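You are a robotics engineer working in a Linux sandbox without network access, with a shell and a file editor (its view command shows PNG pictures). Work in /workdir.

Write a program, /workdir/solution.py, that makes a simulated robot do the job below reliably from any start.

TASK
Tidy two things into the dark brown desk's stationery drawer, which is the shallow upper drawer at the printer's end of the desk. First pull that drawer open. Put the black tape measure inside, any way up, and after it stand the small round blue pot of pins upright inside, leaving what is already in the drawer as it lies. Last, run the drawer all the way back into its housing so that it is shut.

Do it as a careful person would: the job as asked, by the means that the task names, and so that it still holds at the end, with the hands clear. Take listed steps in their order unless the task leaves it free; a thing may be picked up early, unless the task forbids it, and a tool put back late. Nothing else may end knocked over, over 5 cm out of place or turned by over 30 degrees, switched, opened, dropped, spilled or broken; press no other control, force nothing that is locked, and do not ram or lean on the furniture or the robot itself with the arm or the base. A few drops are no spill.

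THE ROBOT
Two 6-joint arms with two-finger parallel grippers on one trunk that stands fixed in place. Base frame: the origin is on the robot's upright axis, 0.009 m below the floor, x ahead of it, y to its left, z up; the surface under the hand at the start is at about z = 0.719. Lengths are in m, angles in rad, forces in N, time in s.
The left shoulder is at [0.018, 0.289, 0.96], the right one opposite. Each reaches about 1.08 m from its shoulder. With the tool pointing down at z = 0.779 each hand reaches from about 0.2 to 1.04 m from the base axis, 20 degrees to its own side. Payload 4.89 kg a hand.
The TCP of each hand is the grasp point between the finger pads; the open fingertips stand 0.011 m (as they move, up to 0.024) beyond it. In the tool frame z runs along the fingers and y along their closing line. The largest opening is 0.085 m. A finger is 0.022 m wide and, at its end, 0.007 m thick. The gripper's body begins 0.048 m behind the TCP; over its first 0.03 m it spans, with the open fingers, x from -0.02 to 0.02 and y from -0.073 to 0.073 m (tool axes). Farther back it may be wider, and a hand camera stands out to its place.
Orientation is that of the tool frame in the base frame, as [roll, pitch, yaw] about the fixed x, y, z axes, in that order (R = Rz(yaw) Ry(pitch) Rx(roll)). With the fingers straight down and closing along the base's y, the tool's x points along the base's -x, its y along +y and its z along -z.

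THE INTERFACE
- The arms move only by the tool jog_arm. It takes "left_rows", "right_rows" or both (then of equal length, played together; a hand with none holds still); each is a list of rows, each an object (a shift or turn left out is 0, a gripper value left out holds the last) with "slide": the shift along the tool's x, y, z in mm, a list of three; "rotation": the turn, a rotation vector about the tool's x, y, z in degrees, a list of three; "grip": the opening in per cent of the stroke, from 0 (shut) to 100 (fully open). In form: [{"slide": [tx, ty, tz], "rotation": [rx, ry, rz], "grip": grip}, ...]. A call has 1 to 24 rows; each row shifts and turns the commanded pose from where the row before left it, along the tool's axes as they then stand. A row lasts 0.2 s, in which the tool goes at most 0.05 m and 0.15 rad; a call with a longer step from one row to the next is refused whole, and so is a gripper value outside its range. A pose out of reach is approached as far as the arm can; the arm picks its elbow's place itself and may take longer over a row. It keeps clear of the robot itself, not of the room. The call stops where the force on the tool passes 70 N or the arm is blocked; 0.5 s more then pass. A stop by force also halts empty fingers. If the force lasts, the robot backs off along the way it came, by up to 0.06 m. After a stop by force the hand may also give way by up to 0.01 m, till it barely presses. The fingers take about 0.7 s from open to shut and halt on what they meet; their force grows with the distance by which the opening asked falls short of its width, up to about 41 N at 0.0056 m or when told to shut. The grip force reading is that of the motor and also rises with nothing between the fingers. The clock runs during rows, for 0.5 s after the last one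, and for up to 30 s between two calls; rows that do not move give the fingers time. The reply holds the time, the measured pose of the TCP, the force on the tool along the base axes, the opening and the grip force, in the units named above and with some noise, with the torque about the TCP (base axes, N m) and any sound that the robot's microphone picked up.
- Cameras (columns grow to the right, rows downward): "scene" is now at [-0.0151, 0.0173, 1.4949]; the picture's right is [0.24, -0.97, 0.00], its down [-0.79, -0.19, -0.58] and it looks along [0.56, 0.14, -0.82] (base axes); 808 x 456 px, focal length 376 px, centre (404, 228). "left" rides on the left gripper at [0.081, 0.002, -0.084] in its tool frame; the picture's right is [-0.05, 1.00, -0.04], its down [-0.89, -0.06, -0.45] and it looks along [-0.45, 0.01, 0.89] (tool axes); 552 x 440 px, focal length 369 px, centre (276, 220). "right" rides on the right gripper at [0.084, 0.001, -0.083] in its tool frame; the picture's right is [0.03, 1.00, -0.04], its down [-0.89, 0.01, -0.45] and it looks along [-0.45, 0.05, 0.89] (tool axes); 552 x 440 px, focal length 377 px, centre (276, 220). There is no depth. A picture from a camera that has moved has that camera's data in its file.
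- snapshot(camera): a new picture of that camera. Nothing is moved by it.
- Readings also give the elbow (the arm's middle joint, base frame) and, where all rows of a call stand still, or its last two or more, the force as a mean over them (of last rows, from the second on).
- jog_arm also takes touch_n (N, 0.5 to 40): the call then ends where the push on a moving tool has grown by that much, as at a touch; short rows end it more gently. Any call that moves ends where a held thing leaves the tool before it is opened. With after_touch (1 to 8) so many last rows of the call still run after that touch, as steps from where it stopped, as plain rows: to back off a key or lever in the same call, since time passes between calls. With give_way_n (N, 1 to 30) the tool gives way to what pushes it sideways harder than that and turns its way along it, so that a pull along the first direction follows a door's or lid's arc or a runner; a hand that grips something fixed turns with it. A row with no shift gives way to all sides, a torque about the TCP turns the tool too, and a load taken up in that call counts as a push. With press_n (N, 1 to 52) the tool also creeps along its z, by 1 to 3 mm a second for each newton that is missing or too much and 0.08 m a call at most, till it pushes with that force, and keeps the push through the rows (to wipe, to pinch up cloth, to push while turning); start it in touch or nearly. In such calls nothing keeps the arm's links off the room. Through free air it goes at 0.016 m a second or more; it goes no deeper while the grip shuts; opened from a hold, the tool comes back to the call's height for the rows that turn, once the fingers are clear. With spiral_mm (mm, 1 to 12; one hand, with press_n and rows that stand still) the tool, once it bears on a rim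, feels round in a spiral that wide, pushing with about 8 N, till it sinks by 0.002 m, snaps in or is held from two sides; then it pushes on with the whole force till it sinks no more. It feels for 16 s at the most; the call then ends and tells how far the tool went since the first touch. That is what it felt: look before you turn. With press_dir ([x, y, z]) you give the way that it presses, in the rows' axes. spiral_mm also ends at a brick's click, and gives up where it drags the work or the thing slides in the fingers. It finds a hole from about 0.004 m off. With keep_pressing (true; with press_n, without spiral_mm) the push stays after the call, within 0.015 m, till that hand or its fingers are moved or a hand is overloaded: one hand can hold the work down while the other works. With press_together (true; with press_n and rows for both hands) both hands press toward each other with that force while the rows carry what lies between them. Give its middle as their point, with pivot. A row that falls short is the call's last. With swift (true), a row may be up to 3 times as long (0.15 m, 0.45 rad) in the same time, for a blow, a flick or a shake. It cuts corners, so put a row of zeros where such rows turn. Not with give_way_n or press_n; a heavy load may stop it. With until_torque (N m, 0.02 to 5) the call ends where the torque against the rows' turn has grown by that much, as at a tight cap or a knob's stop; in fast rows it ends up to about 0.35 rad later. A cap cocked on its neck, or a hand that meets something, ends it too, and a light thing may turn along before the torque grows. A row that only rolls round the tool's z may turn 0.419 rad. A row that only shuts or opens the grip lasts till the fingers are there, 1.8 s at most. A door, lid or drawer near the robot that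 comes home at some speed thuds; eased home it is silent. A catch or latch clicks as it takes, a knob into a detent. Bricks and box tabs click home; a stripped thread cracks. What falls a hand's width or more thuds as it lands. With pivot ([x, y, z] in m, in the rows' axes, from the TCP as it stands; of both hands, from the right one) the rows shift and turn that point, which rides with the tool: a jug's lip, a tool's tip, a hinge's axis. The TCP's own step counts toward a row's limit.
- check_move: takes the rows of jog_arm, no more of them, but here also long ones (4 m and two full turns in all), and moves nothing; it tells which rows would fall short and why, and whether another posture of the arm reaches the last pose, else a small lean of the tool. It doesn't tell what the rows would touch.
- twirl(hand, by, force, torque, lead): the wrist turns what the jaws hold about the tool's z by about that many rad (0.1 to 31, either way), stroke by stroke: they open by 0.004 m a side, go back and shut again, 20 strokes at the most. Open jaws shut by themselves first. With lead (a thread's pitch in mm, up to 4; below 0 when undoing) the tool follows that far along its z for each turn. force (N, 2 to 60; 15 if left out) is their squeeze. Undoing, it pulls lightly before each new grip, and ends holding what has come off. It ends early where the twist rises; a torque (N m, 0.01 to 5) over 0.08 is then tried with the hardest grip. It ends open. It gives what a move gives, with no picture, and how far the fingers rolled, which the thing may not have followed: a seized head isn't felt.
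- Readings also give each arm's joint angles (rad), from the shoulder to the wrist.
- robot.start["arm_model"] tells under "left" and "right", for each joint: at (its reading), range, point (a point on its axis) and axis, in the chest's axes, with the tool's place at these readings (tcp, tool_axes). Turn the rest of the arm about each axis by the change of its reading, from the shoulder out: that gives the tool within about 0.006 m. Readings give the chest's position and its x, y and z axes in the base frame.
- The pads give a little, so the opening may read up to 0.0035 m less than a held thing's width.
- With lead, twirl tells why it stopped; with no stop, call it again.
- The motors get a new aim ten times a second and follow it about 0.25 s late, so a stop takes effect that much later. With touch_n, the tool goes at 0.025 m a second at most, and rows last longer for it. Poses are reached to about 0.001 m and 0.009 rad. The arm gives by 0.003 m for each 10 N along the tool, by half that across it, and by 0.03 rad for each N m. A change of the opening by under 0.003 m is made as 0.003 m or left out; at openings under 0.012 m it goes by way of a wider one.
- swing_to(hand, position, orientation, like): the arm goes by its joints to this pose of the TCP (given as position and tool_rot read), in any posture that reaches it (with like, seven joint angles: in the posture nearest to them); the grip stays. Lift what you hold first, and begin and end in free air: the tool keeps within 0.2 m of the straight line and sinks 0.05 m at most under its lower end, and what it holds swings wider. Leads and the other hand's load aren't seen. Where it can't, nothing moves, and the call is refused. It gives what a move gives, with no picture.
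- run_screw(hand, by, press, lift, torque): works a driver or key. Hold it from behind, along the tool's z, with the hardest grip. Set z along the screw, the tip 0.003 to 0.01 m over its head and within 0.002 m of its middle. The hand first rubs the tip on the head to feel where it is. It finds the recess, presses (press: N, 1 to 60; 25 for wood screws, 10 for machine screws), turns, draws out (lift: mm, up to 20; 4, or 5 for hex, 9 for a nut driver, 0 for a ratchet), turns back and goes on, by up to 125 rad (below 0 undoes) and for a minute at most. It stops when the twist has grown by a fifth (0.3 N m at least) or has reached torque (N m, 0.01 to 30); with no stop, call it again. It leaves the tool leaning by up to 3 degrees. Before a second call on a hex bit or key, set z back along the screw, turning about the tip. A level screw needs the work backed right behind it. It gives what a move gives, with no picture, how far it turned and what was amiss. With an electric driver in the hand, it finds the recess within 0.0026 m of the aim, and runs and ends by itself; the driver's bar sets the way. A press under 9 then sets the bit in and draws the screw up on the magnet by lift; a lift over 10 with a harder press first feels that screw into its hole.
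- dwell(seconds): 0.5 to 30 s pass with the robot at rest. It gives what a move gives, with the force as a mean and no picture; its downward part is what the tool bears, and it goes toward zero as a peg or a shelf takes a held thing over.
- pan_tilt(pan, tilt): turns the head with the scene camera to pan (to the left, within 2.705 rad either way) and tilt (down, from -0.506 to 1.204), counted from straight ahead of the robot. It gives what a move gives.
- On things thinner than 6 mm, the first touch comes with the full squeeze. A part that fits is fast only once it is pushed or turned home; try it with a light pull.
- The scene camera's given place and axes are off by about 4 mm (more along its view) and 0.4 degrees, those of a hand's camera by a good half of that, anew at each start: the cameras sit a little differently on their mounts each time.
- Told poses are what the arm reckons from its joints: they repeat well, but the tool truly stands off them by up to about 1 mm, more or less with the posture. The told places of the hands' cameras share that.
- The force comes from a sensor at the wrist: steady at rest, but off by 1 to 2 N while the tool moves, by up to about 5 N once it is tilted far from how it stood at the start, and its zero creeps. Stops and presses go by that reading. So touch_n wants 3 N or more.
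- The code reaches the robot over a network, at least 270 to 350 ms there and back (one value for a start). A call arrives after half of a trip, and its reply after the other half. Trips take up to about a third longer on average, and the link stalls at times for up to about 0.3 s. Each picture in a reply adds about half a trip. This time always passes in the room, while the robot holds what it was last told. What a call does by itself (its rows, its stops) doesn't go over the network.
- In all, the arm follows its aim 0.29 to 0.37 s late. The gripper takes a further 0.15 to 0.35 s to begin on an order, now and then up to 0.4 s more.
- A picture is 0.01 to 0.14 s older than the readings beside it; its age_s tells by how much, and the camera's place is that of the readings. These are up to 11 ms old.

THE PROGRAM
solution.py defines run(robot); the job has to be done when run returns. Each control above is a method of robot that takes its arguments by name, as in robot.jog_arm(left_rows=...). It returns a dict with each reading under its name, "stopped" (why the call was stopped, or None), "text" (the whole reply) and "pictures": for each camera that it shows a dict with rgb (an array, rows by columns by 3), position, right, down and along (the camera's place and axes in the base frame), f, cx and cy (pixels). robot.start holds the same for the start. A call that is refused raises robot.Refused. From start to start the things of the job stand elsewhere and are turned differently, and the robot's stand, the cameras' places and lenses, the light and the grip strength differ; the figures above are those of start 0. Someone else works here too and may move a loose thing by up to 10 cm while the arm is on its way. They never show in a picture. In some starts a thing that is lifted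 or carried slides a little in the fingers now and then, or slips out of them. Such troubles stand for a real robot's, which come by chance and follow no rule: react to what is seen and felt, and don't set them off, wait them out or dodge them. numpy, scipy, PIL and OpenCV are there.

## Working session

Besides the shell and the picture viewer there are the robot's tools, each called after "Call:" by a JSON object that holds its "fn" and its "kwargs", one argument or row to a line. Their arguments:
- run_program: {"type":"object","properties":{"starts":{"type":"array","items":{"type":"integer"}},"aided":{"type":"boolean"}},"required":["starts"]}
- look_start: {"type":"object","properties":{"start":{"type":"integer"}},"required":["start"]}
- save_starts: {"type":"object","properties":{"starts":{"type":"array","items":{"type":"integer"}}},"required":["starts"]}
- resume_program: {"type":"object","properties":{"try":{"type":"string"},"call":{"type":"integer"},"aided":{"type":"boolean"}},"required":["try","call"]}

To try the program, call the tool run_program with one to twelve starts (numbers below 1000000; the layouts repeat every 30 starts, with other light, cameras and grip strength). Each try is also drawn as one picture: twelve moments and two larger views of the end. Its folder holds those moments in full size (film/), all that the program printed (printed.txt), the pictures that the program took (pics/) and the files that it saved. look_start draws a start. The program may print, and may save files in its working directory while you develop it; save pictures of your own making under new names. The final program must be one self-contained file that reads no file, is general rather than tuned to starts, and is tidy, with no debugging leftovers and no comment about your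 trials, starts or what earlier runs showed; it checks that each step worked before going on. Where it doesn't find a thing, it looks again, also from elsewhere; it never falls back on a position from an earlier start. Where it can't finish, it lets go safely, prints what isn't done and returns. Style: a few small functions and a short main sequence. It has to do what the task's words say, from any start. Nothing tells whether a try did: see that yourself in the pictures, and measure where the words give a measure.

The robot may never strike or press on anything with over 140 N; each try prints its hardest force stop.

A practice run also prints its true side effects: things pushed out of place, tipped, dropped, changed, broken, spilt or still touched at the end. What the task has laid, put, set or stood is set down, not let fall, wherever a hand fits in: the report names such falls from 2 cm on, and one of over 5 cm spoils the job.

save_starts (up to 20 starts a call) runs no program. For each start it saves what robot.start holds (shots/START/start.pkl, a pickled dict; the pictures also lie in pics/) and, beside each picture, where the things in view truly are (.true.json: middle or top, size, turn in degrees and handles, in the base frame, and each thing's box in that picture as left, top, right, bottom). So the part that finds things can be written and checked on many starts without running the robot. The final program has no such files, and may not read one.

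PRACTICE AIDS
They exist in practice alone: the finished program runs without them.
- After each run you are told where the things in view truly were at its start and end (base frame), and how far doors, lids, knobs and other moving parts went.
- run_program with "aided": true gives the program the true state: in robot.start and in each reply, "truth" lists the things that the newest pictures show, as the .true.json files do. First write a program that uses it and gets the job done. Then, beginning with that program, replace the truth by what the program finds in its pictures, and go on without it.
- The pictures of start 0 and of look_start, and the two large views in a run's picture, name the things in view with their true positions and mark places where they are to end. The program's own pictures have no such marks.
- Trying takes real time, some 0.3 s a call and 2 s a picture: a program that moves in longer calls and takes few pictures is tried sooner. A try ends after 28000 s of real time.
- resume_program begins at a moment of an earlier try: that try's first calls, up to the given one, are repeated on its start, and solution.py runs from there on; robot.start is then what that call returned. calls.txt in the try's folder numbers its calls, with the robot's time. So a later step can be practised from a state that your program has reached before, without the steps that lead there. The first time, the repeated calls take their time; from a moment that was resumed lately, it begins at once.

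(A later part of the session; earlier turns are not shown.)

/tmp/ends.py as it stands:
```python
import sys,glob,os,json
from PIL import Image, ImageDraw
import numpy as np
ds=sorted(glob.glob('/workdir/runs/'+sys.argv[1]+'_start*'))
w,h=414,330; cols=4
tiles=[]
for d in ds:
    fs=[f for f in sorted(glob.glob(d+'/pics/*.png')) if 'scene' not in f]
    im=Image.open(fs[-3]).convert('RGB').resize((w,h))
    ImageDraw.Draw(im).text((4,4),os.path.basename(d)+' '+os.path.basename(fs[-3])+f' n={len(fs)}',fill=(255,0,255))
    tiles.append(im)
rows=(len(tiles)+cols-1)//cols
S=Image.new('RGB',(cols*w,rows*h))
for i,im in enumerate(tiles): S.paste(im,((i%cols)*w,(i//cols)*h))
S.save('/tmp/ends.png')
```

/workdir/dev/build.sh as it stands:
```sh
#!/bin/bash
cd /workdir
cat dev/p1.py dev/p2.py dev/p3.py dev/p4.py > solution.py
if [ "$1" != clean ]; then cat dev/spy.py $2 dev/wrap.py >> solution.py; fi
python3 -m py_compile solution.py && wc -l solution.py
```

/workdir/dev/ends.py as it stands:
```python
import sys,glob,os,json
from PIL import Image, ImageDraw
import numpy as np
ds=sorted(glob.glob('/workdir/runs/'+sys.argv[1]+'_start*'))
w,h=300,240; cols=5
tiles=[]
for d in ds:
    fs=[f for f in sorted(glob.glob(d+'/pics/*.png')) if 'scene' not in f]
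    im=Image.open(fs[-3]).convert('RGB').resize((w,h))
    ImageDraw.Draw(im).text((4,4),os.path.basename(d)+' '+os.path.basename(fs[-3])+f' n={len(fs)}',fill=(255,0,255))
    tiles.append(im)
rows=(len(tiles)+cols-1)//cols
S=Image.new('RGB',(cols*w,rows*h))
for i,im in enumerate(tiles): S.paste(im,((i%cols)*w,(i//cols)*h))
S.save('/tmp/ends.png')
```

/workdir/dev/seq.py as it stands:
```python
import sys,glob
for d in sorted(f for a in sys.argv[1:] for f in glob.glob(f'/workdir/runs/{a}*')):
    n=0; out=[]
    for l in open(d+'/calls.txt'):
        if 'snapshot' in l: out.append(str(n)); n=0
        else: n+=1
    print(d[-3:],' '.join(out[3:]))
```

Call:
{"fn": "run_program", "kwargs": {
  "starts": [344,348]
}}

```text
start 344: the program ran to its end; ended at 201 s after 84 calls; force stops 0; side effects: none; picture: runs/051_start344/film.png
truly, at the start (base frame, m): desk right top drawer middle [0.877, -0.216, 0.562], slid to 0.0 (shut 0.0, open 0.38); tape measure middle [0.79, -0.077, 0.748], turned 20.0 degrees; pot of pins middle [0.698, -0.186, 0.737], turned -77.0 degrees; copy holder middle [1.049, -0.481, 1.019], turned -129.0 degrees
truly, at the end (base frame, m): desk right top drawer middle [0.877, -0.216, 0.562], slid to -0.0 (shut 0.0, open 0.38); tape measure middle [0.836, -0.298, 0.569], turned -9.0 degrees; pot of pins middle [0.965, -0.208, 0.558], turned -63.0 degrees; wire spool middle [0.988, -0.074, 0.74], turned -39.0 degrees; desk right writing slide middle [0.899, -0.235, 0.666], slid to 0.0 (shut 0.0, open 0.3); calculator middle [0.885, -0.095, 0.546], turned -133.0 degrees
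truly, parts that move: desk right top drawer slides from 0 (shut) to 380 (open) mm: 0 at the start, 0 to 365.9 on the way, -0 at the end; desk right writing slide slides from 0 (shut) to 300 (open) mm: 0 at the start, 0 to 0 on the way, 0 at the end; desk right file drawer slides from 0 (shut) to 400 (open) mm: 0 at the start, 0 to 0 on the way, 0 at the end; stapler arm turns from 0 (shut) to 9 (open) degrees: -0 at the start, -0 to -0 on the way, -0 at the end
Done: both things are in the drawer, and it is shut. take:1r carry:1 take:1r carry:1 21 pics

start 348: the program ran to its end; ended at 258 s after 95 calls; force stops 0; side effects: none; picture: runs/051_start348/film.png
truly, at the start (base frame, m): desk right top drawer middle [0.786, -0.342, 0.558], slid to 0.0 (shut 0.0, open 0.38); tape measure middle [0.943, -0.114, 0.744], turned 92.0 degrees; pot of pins middle [0.862, -0.345, 0.733], turned -22.0 degrees; desk right writing slide middle [0.806, -0.364, 0.662], slid to 0.0 (shut 0.0, open 0.3); copy holder middle [0.92, -0.628, 1.015], turned -137.0 degrees
truly, at the end (base frame, m): desk right top drawer middle [0.786, -0.342, 0.558], slid to 0.0 (shut 0.0, open 0.38); tape measure middle [0.721, -0.404, 0.548], turned 89.0 degrees; pot of pins middle [0.909, -0.339, 0.554], turned -12.0 degrees; sticky notes middle [0.638, -0.332, 0.537], turned -111.0 degrees; desk right writing slide middle [0.806, -0.364, 0.662], slid to 0.0 (shut 0.0, open 0.3); calculator middle [0.811, -0.223, 0.542], turned -147.0 degrees
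truly, parts that move: desk right top drawer slides from 0 (shut) to 380 (open) mm: 0 at the start, 0 to 363.9 on the way, 0 at the end; desk right writing slide slides from 0 (shut) to 300 (open) mm: 0 at the start, 0 to 0 on the way, 0 at the end; desk right file drawer slides from 0 (shut) to 400 (open) mm: 0 at the start, 0 to 0 on the way, 0 at the end; stapler arm turns from 0 (shut) to 9 (open) degrees: -0 at the start, -0 to -0 on the way, -0 at the end
Done: both things are in the drawer, and it is shut. take:1r carry:0 take:1r carry:1 take:1r carry:1 23 pics
```

```bash
cd /workdir && dev/build.sh clean && cmp solution.py dev/solution_v042.py.txt && echo restored; grep -n -B3 -A6 "held thing left" runs/051_start348/log.txt | cut -c1-230; sed -n '/## take/,/## carry/p' runs/051_start348/log.txt | cut -c1-200 | head -30
```

```text
911 solution.py
restored
39-  79.0 r grip<take<transfer 1 p[0.9386, -0.1169, 0.7509] F[-0.1, -0.3, 1.0] w0.032 g24.0   
40-## take True right [ 0.157  0.503  0.04  -0.716 -0.4  ] 0.035
41-  80.8 r move<bring<carry 4 p[0.9392, -0.1166, 0.8254] F[0.5, 0.5, -2.7] w0.032 g23.9   
42:  85.5 r move<bring<carry 18 p[0.6461, -0.3079, 0.8245] F[1.0, 1.0, 1.0] w0.0 g19.2 stopped in row 18 (right hand): the held thing left the tool; the commanded pose is now the measured one  
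43-  87.5 r grip<withdraw<carry 1 p[0.6462, -0.3079, 0.8245] F[0.7, 0.9, 1.1] w0.0634 g0.0   
44-  89.7 r move<withdraw<carry 6 p[0.6458, -0.308, 0.8843] F[0.8, 0.1, -0.1] w0.0634 g0.1   
45-  91.6 r grip<withdraw<carry 1 p[0.6459, -0.308, 0.8842] F[0.8, 0.3, -0.2] w0.0851 g0.1   
46-## carry False [ 0.157  0.503  0.04  -0.716 -0.4  ] [-0.124  0.159 -0.139 -0.785 -0.4  ] 0.035
47-  94.0 r move<travel<look_down_at 7 p[0.6548, -0.3269, 1.0484] F[0.3, 0.5, 0.0] w0.0851 g0.1   
48-  snap 12 look_down_at<search<put_away 
## take True right [ 0.157  0.503  0.04  -0.716 -0.4  ] 0.035
  80.8 r move<bring<carry 4 p[0.9392, -0.1166, 0.8254] F[0.5, 0.5, -2.7] w0.032 g23.9   
  85.5 r move<bring<carry 18 p[0.6461, -0.3079, 0.8245] F[1.0, 1.0, 1.0] w0.0 g19.2 stopped in row 18 (right hand): the held thing left the tool; the commanded pose is now the measured one  
  87.5 r grip<withdraw<carry 1 p[0.6462, -0.3079, 0.8245] F[0.7, 0.9, 1.1] w0.0634 g0.0   
  89.7 r move<withdraw<carry 6 p[0.6458, -0.308, 0.8843] F[0.8, 0.1, -0.1] w0.0634 g0.1   
  91.6 r grip<withdraw<carry 1 p[0.6459, -0.308, 0.8842] F[0.8, 0.3, -0.2] w0.0851 g0.1   
## carry False [ 0.157  0.503  0.04  -0.716 -0.4  ] [-0.124  0.159 -0.139 -0.785 -0.4  ] 0.035
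## take True right [ 0.134  0.199  0.024 -0.718  0.   ] 0.07
  134.4 r move<bring<carry 5 p[0.6993, -0.3048, 0.8246] F[0.5, -0.1, -2.9] w0.0673 g23.7   
  136.3 r move<bring<carry 4 p[0.6365, -0.3154, 0.8247] F[0.9, -0.3, -2.5] w0.0673 g23.3   
  139.9 r move<bring<carry 13 p[0.4742, -0.1376, 0.8253] F[1.0, -0.9, -2.1] w0.0673 g23.6   
  143.3 r move<bring<carry 12 p[0.4753, -0.1378, 0.59] F[-0.1, 0.3, -2.1] w0.0673 g23.8   
  146.8 r move<bring<carry 22 p[0.4742, -0.1378, 0.5635] F[0.3, 0.3, -2.5] w0.0673 g23.1 stopped in row 13 (right hand): the force on the tool changed by as much as was asked; the commanded pose now l
  148.7 r grip<withdraw<carry 1 p[0.4743, -0.1378, 0.5637] F[0.0, 0.4, 0.2] w0.0851 g0.1   
  150.9 r move<withdraw<carry 6 p[0.4739, -0.1378, 0.6236] F[-0.1, 0.1, 0.2] w0.0851 g0.1   
  153.6 r move<rise<withdraw 8 p[0.475, -0.1379, 0.8251] F[0.3, 0.1, -0.1] w0.0851 g0.0   
  154.7 r grip<withdraw<carry 1 p[0.4749, -0.1378, 0.8254] F[0.4, 0.1, 0.1] w0.0851 g0.0   
## carry True [ 0.134  0.199  0.024 -0.718  0.   ] [-0.141  0.146 -0.155 -0.785  0.   ] 0.07
## take True right [0.268 0.289 0.03  0.684 0.1  ] 0.04
  191.5 r move<bring<carry 5 p[0.8559, -0.3431, 0.8249] F[0.1, 0.1, -0.4] w0.0399 g24.3   
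  194.3 r move<bring<carry 9 p[0.7694, -0.1936, 0.8253] F[0.1, -0.3, -0.1] w0.0396 g23.5   
  197.2 r move<bring<carry 9 p[0.6564, -0.0717, 0.8255] F[0.6, -0.5, 0.3] w0.0396 g23.6   
  200.6 r move<bring<carry 12 p[0.6556, -0.0718, 0.5965] F[-0.1, 0.0, 0.7] w0.0396 g23.8   
  204.4 r move<bring<carry 22 p[0.6562, -0.0716, 0.5658] F[-0.6, 0.1, 1.0] w0.0396 g23.8 stopped in row 14 (right hand): the force on the tool changed by as much as was asked; the commanded pose now l
  206.1 r grip<withdraw<carry 1 p[0.6562, -0.0716, 0.5658] F[-0.4, 0.1, 0.5] w0.0683 g0.0   
  208.4 r move<withdraw<carry 6 p[0.6565, -0.0715, 0.6259] F[0.0, -0.1, -0.4] w0.0683 g0.1   
  211.0 r move<rise<withdraw 8 p[0.657, -0.0719, 0.8253] F[0.4, -0.2, -0.2] w0.0683 g0.0   
  212.6 r grip<withdraw<carry 1 p[0.657, -0.0719, 0.8252] F[0.2, -0.2, -0.5] w0.0851 g0.0   
## carry True [0.268 0.289 0.03  0.684 0.1  ] [-0.066  0.325 -0.149  0.785  0.1  ] 0.04
```

Call:
{"fn": "run_program", "kwargs": {
  "starts": [361,364,367,370,373,376,379,382,385,388]
}}

```text
start 361: the program ran to its end; ended at 245 s after 108 calls; force stops 0; side effects: none; picture: runs/052_start361/film.png
truly, at the start (base frame, m): desk right top drawer middle [0.838, -0.306, 0.557], slid to 0.0 (shut 0.0, open 0.38); tape measure middle [0.857, -0.303, 0.744], turned -131.0 degrees; pot of pins middle [0.967, -0.274, 0.733], turned -86.0 degrees; copy holder middle [0.998, -0.578, 1.015], turned -132.0 degrees
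truly, at the end (base frame, m): desk right top drawer middle [0.838, -0.306, 0.557], slid to 0.0 (shut 0.0, open 0.38); tape measure middle [0.796, -0.382, 0.565], turned -132.0 degrees; pot of pins middle [0.928, -0.298, 0.554], turned -40.0 degrees; sticky notes middle [0.692, -0.313, 0.536], turned -179.0 degrees; desk right writing slide middle [0.86, -0.326, 0.661], slid to 0.0 (shut 0.0, open 0.3); calculator middle [0.857, -0.186, 0.541], turned -139.0 degrees; wire spool middle [1.0, -0.119, 0.735], turned -42.0 degrees
truly, parts that move: desk right top drawer slides from 0 (shut) to 380 (open) mm: 0 at the start, 0 to 363.6 on the way, 0 at the end; desk right writing slide slides from 0 (shut) to 300 (open) mm: 0 at the start, 0 to 0 on the way, 0 at the end; desk right file drawer slides from 0 (shut) to 400 (open) mm: 0 at the start, 0 to 0 on the way, 0 at the end; stapler arm turns from 0 (shut) to 9 (open) degrees: -0 at the start, -0 to -0 on the way, -0 at the end
Done: both things are in the drawer, and it is shut.

start 364: the program ran to its end; ended at 230 s after 99 calls; force stops 0; side effects: none; picture: runs/052_start364/film.png
truly, at the start (base frame, m): desk right top drawer middle [0.858, -0.21, 0.561], slid to 0.0 (shut 0.0, open 0.38); tape measure middle [0.826, -0.267, 0.747], turned -15.0 degrees; pot of pins middle [0.856, -0.384, 0.736], turned 80.0 degrees; copy holder middle [1.032, -0.474, 1.018], turned -129.0 degrees; wire spool middle [1.002, -0.028, 0.739], turned -39.0 degrees
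truly, at the end (base frame, m): desk right top drawer middle [0.858, -0.21, 0.561], slid to 0.0 (shut 0.0, open 0.38); tape measure middle [0.817, -0.295, 0.568], turned -8.0 degrees; pot of pins middle [0.941, -0.205, 0.557], turned 103.0 degrees; sticky notes middle [0.708, -0.222, 0.54], turned -108.0 degrees; desk right writing slide middle [0.881, -0.229, 0.665], slid to 0.0 (shut 0.0, open 0.3); calculator middle [0.866, -0.087, 0.545], turned -127.0 degrees; wire spool middle [1.002, -0.028, 0.739], turned -39.0 degrees
truly, parts that move: desk right top drawer slides from 0 (shut) to 380 (open) mm: 0 at the start, 0 to 366 on the way, 0 at the end; desk right writing slide slides from 0 (shut) to 300 (open) mm: 0 at the start, 0 to 0 on the way, 0 at the end; desk right file drawer slides from 0 (shut) to 400 (open) mm: 0 at the start, 0 to 0 on the way, 0 at the end; stapler arm turns from 0 (shut) to 9 (open) degrees: -0 at the start, -0 to -0 on the way, -0 at the end; printer power switch turns from 0 (shut) to 18 (open) degrees: -0 at the start, -0 to -0 on the way, -0 at the end
Done: both things are in the drawer, and it is shut.

start 367: the program ran to its end; ended at 194 s after 81 calls; force stops 0; side effects: none; picture: runs/052_start367/film.png
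truly, at the start (base frame, m): desk right top drawer middle [0.817, -0.242, 0.551], slid to 0.0 (shut 0.0, open 0.38); tape measure middle [0.731, -0.139, 0.738], turned 59.0 degrees; pot of pins middle [0.882, -0.21, 0.727], turned 54.0 degrees; desk right writing slide middle [0.84, -0.261, 0.655], slid to 0.0 (shut 0.0, open 0.3); office chair seat middle [0.639, 0.603, 0.738], turned to -0.0 degrees (shut 0.0, open 360.0); seat cloth middle [0.809, 0.403, 0.548], its own corners [[0.822, 0.182, 0.548], [1.022, 0.408, 0.548], [0.799, 0.614, 0.548], [0.598, 0.388, 0.548]], 100% lying open
truly, at the end (base frame, m): desk right top drawer middle [0.817, -0.242, 0.551], slid to 0.0 (shut 0.0, open 0.38); tape measure middle [0.773, -0.337, 0.559], turned 64.0 degrees; wire spool middle [0.941, -0.094, 0.729], turned -41.0 degrees; desk right writing slide middle [0.84, -0.261, 0.655], slid to 0.0 (shut 0.0, open 0.3); calculator middle [0.84, -0.12, 0.535], turned -124.0 degrees
truly, parts that move: desk right top drawer slides from 0 (shut) to 380 (open) mm: 0 at the start, 0 to 360.5 on the way, 0 at the end; desk right writing slide slides from 0 (shut) to 300 (open) mm: 0 at the start, 0 to 0 on the way, 0 at the end; office chair seat turns from 0 (shut) to 360 (open) degrees: -0 at the start, -0 to -0 on the way, -0 at the end; desk right file drawer slides from 0 (shut) to 400 (open) mm: 0 at the start, 0 to 0 on the way, 0 at the end; stapler arm turns from 0 (shut) to 9 (open) degrees: -0 at the start, -0 to -0 on the way, -0 at the end
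Done: both things are in the drawer, and it is shut.

start 370: the program ran to its end; ended at 190 s after 81 calls; force stops 0; side effects: none; picture: runs/052_start370/film.png
truly, at the start (base frame, m): desk right top drawer middle [0.805, -0.366, 0.567], slid to 0.0 (shut 0.0, open 0.38); tape measure middle [0.644, -0.321, 0.753], turned -25.0 degrees; pot of pins middle [0.764, -0.34, 0.742], turned -177.0 degrees; desk right writing slide middle [0.824, -0.388, 0.671], slid to 0.0 (shut 0.0, open 0.3)
truly, at the end (base frame, m): desk right top drawer middle [0.805, -0.366, 0.567], slid to 0.0 (shut 0.0, open 0.38); tape measure middle [0.852, -0.39, 0.574], turned -20.0 degrees; pot of pins middle [0.739, -0.444, 0.563], turned -177.0 degrees; sticky notes middle [0.66, -0.353, 0.546], turned -114.0 degrees; calculator middle [0.828, -0.231, 0.551], turned -147.0 degrees; desk right writing slide middle [0.824, -0.388, 0.671], slid to 0.0 (shut 0.0, open 0.3); wire spool middle [1.024, -0.174, 0.745], turned -50.0 degrees
truly, parts that move: desk right top drawer slides from 0 (shut) to 380 (open) mm: 0 at the start, 0 to 366.3 on the way, 0 at the end; desk right writing slide slides from 0 (shut) to 300 (open) mm: 0 at the start, 0 to 0 on the way, 0 at the end; desk right file drawer slides from 0 (shut) to 400 (open) mm: 0 at the start, 0 to 0 on the way, 0 at the end; stapler arm turns from 0 (shut) to 9 (open) degrees: -0 at the start, -0 to -0 on the way, -0 at the end
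Done: both things are in the drawer, and it is shut.

start 373: the program ran to its end; ended at 209 s after 87 calls; force stops 0; side effects: none; picture: runs/052_start373/film.png
truly, at the start (base frame, m): desk right top drawer middle [0.886, -0.304, 0.558], slid to 0.0 (shut 0.0, open 0.38); tape measure middle [0.815, -0.39, 0.745], turned -163.0 degrees; pot of pins middle [0.903, -0.348, 0.734], turned 94.0 degrees; copy holder middle [1.028, -0.587, 1.016], turned -136.0 degrees; desk right writing slide middle [0.907, -0.326, 0.662], slid to 0.0 (shut 0.0, open 0.3)
truly, at the end (base frame, m): desk right top drawer middle [0.886, -0.304, 0.558], slid to 0.0 (shut 0.0, open 0.38); tape measure middle [0.822, -0.377, 0.566], turned -150.0 degrees; pot of pins middle [0.904, -0.292, 0.555], turned 150.0 degrees; sticky notes middle [0.742, -0.296, 0.537], turned -113.0 degrees; wire spool middle [1.019, -0.169, 0.736], turned -46.0 degrees; desk right writing slide middle [0.907, -0.326, 0.662], slid to 0.0 (shut 0.0, open 0.3); calculator middle [0.895, -0.186, 0.542], turned -103.0 degrees
truly, parts that move: desk right top drawer slides from 0 (shut) to 380 (open) mm: 0 at the start, 0 to 366.4 on the way, 0 at the end; desk right writing slide slides from 0 (shut) to 300 (open) mm: 0 at the start, 0 to 0 on the way, 0 at the end; desk right file drawer slides from 0 (shut) to 400 (open) mm: 0 at the start, 0 to 0 on the way, 0 at the end; stapler arm turns from 0 (shut) to 9 (open) degrees: -0 at the start, -0 to -0 on the way, -0 at the end; printer power switch turns from 0 (shut) to 18 (open) degrees: -0 at the start, -0 to -0 on the way, -0 at the end
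Done: both things are in the drawer, and it is shut.

start 376: the program ran to its end; ended at 215 s after 83 calls; force stops 0; side effects: none; picture: runs/052_start376/film.png
truly, at the start (base frame, m): desk right top drawer middle [0.835, -0.281, 0.562], slid to 0.0 (shut 0.0, open 0.38); tape measure middle [0.959, 0.027, 0.748], turned 97.0 degrees; pot of pins middle [0.666, -0.212, 0.737], turned 132.0 degrees; copy holder middle [0.968, -0.568, 1.019], turned -138.0 degrees; desk right writing slide middle [0.855, -0.302, 0.666], slid to 0.0 (shut 0.0, open 0.3)
truly, at the end (base frame, m): desk right top drawer middle [0.835, -0.281, 0.562], slid to -0.0 (shut 0.0, open 0.38); tape measure middle [0.754, -0.341, 0.569], turned -167.0 degrees; pot of pins middle [0.894, -0.294, 0.558], turned 125.0 degrees; desk right writing slide middle [0.855, -0.302, 0.666], slid to 0.0 (shut 0.0, open 0.3); calculator middle [0.864, -0.154, 0.546], turned -139.0 degrees
truly, parts that move: desk right top drawer slides from 0 (shut) to 380 (open) mm: 0 at the start, 0 to 368.2 on the way, -0 at the end; desk right writing slide slides from 0 (shut) to 300 (open) mm: 0 at the start, 0 to 0 on the way, 0 at the end; desk right file drawer slides from 0 (shut) to 400 (open) mm: 0 at the start, 0 to 0 on the way, 0 at the end; stapler arm turns from 0 (shut) to 9 (open) degrees: -0 at the start, -0 to -0 on the way, -0 at the end
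Done: both things are in the drawer, and it is shut.

start 379: the program ran to its end; ended at 208 s after 86 calls; force stops 0; side effects: none; picture: runs/052_start379/film.png
truly, at the start (base frame, m): desk right top drawer middle [0.874, -0.24, 0.555], slid to 0.0 (shut 0.0, open 0.38); tape measure middle [1.024, -0.167, 0.742], turned -81.0 degrees; pot of pins middle [0.8, -0.08, 0.731], turned 78.0 degrees; desk right writing slide middle [0.896, -0.259, 0.659], slid to 0.0 (shut 0.0, open 0.3); copy holder middle [1.039, -0.509, 1.013], turned -131.0 degrees
truly, at the end (base frame, m): desk right top drawer middle [0.874, -0.24, 0.555], slid to 0.0 (shut 0.0, open 0.38); tape measure middle [0.855, -0.293, 0.563], turned -86.0 degrees; pot of pins middle [0.965, -0.233, 0.552], turned 81.0 degrees; desk right writing slide middle [0.896, -0.259, 0.659], slid to 0.0 (shut 0.0, open 0.3); calculator middle [0.894, -0.108, 0.539], turned -128.0 degrees
truly, parts that move: desk right top drawer slides from 0 (shut) to 380 (open) mm: 0 at the start, 0 to 366.4 on the way, 0 at the end; desk right writing slide slides from 0 (shut) to 300 (open) mm: 0 at the start, 0 to 0 on the way, 0 at the end; desk right file drawer slides from 0 (shut) to 400 (open) mm: 0 at the start, 0 to 0 on the way, 0 at the end; stapler arm turns from 0 (shut) to 9 (open) degrees: -0 at the start, -0 to -0 on the way, -0 at the end
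Done: both things are in the drawer, and it is shut.

start 382: the program ran to its end; ended at 216 s after 91 calls; force stops 0; side effects: none; picture: runs/052_start382/film.png
truly, at the start (base frame, m): desk right top drawer middle [0.852, -0.285, 0.549], slid to 0.0 (shut 0.0, open 0.38); tape measure middle [0.944, -0.293, 0.736], turned 157.0 degrees; pot of pins middle [0.786, -0.108, 0.725], turned -68.0 degrees; desk right writing slide middle [0.872, -0.307, 0.654], slid to 0.0 (shut 0.0, open 0.3)
truly, at the end (base frame, m): desk right top drawer middle [0.852, -0.285, 0.549], slid to 0.0 (shut 0.0, open 0.38); tape measure middle [0.897, -0.309, 0.557], turned 163.0 degrees; pot of pins middle [0.767, -0.351, 0.546], turned -73.0 degrees; sticky notes middle [0.697, -0.279, 0.528], turned -136.0 degrees; desk right writing slide middle [0.872, -0.307, 0.654], slid to 0.0 (shut 0.0, open 0.3); calculator middle [0.882, -0.159, 0.533], turned -127.0 degrees
truly, parts that move: desk right top drawer slides from 0 (shut) to 380 (open) mm: 0 at the start, 0 to 365.8 on the way, 0 at the end; desk right writing slide slides from 0 (shut) to 300 (open) mm: 0 at the start, 0 to 0 on the way, 0 at the end; desk right file drawer slides from 0 (shut) to 400 (open) mm: 0 at the start, 0 to 0 on the way, 0 at the end; stapler arm turns from 0 (shut) to 9 (open) degrees: -0 at the start, -0 to -0 on the way, -0 at the end
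Done: both things are in the drawer, and it is shut.

start 385: the program ran to its end; ended at 206 s after 85 calls; force stops 0; side effects: none; picture: runs/052_start385/film.png
truly, at the start (base frame, m): desk right top drawer middle [0.814, -0.233, 0.56], slid to 0.0 (shut 0.0, open 0.38); tape measure middle [0.992, -0.202, 0.746], turned -49.0 degrees; pot of pins middle [0.747, -0.146, 0.735], turned -92.0 degrees; copy holder middle [0.986, -0.498, 1.017], turned -130.0 degrees; desk right writing slide middle [0.837, -0.251, 0.664], slid to 0.0 (shut 0.0, open 0.3)
truly, at the end (base frame, m): desk right top drawer middle [0.814, -0.233, 0.56], slid to 0.0 (shut 0.0, open 0.38); tape measure middle [0.873, -0.262, 0.567], turned -54.0 degrees; pot of pins middle [0.757, -0.263, 0.556], turned -92.0 degrees; desk right writing slide middle [0.837, -0.251, 0.664], slid to 0.0 (shut 0.0, open 0.3); calculator middle [0.821, -0.108, 0.544], turned -130.0 degrees; wire spool middle [1.002, 0.001, 0.738], turned -40.0 degrees
truly, parts that move: desk right top drawer slides from 0 (shut) to 380 (open) mm: 0 at the start, 0 to 364.8 on the way, 0 at the end; desk right writing slide slides from 0 (shut) to 300 (open) mm: 0 at the start, 0 to 0 on the way, 0 at the end; desk right file drawer slides from 0 (shut) to 400 (open) mm: 0 at the start, 0 to 0 on the way, 0 at the end; stapler arm turns from 0 (shut) to 9 (open) degrees: -0 at the start, -0 to -0 on the way, -0 at the end
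Done: both things are in the drawer, and it is shut.

start 388: the program ran to its end; ended at 274 s after 102 calls; force stops 0; side effects: none; picture: runs/052_start388/film.png
truly, at the start (base frame, m): desk right top drawer middle [0.743, -0.319, 0.567], slid to 0.0 (shut 0.0, open 0.38); tape measure middle [1.067, -0.329, 0.753], turned 72.0 degrees; pot of pins middle [0.752, -0.173, 0.742], turned 32.0 degrees; copy holder middle [0.672, -0.627, 1.024], turned -176.0 degrees; desk right writing slide middle [0.745, -0.349, 0.671], slid to 0.0 (shut 0.0, open 0.3); stapler arm middle [0.725, -0.595, 0.761], turned to -0.0 degrees (shut 0.0, open 9.0); stapler middle [0.726, -0.596, 0.736], turned 146.0 degrees
truly, at the end (base frame, m): desk right top drawer middle [0.743, -0.319, 0.567], slid to 0.0 (shut 0.0, open 0.38); desk right writing slide middle [0.745, -0.349, 0.671], slid to 0.0 (shut 0.0, open 0.3)
truly, parts that move: desk right top drawer slides from 0 (shut) to 380 (open) mm: 0 at the start, 0 to 367.6 on the way, 0 at the end; desk right writing slide slides from 0 (shut) to 300 (open) mm: 0 at the start, 0 to 0 on the way, 0 at the end; stapler arm turns from 0 (shut) to 9 (open) degrees: -0 at the start, -0 to -0 on the way, -0 at the end; desk right file drawer slides from 0 (shut) to 400 (open) mm: -0 at the start, -0 to -0 on the way, -0 at the end; desk lamp power switch turns from 0 (shut) to 18 (open) degrees: -0 at the start, -0 to -0 on the way, -0 at the end
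Done: both things are in the drawer, and it is shut.
```

```bash
cd /workdir && python3 dev/seq.py 052; python3 dev/ends.py 052; cmp solution.py dev/solution_v042.py.txt && echo final-unchanged
```

```text
361 1 1 1 8 1 1 1 1 9 1 1 13 1 1 1 1 9 1 14 1 10 1
364 1 1 1 1 10 1 1 1 1 13 1 1 1 1 9 1 1 13 1 10 1
367 1 1 1 8 1 1 1 1 13 1 1 1 1 13 1 10 1
370 1 1 1 8 1 1 1 1 13 1 1 1 1 13 1 10 1
373 1 1 1 1 8 1 1 1 1 1 1 13 1 1 1 1 13 1 10 1
376 1 1 1 8 1 1 1 1 1 13 1 1 1 1 13 1 10 1
379 1 1 1 1 8 1 1 1 4 13 1 1 1 1 13 1 10 1
382 1 1 1 1 8 1 1 1 3 13 1 1 1 1 1 1 1 13 1 10 1
385 1 1 1 8 1 1 1 1 3 13 1 1 1 1 13 1 10 1
388 1 3 1 8 3 1 6 1 1 13 1 1 1 2 1 1 1 13 1 13 1
final-unchanged
```

View /tmp/ends.png

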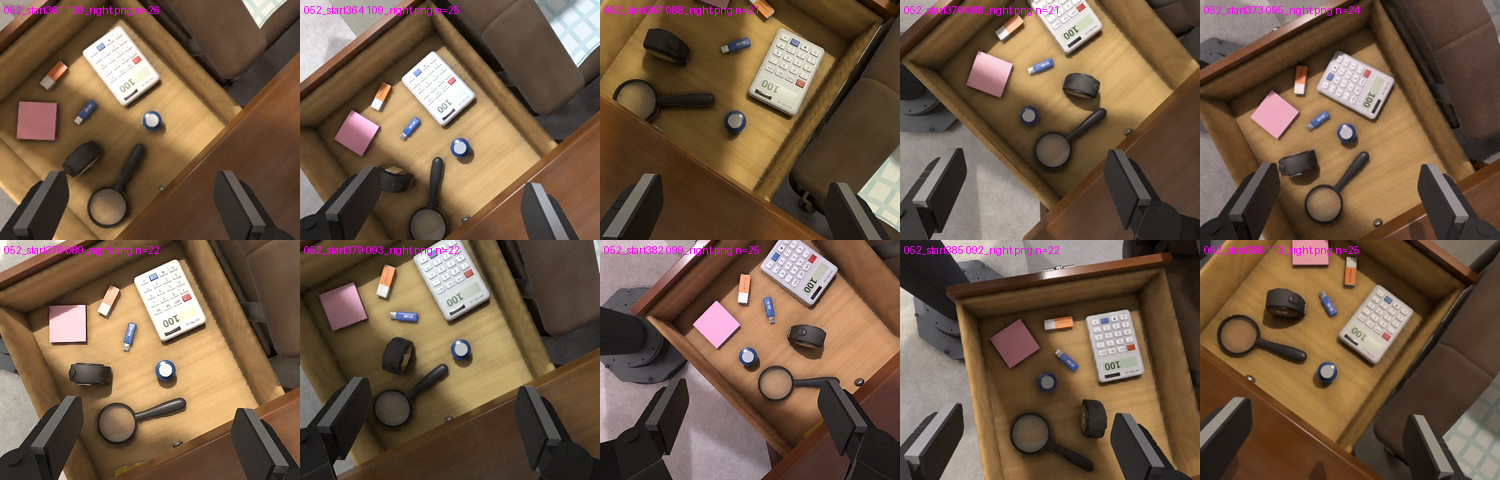

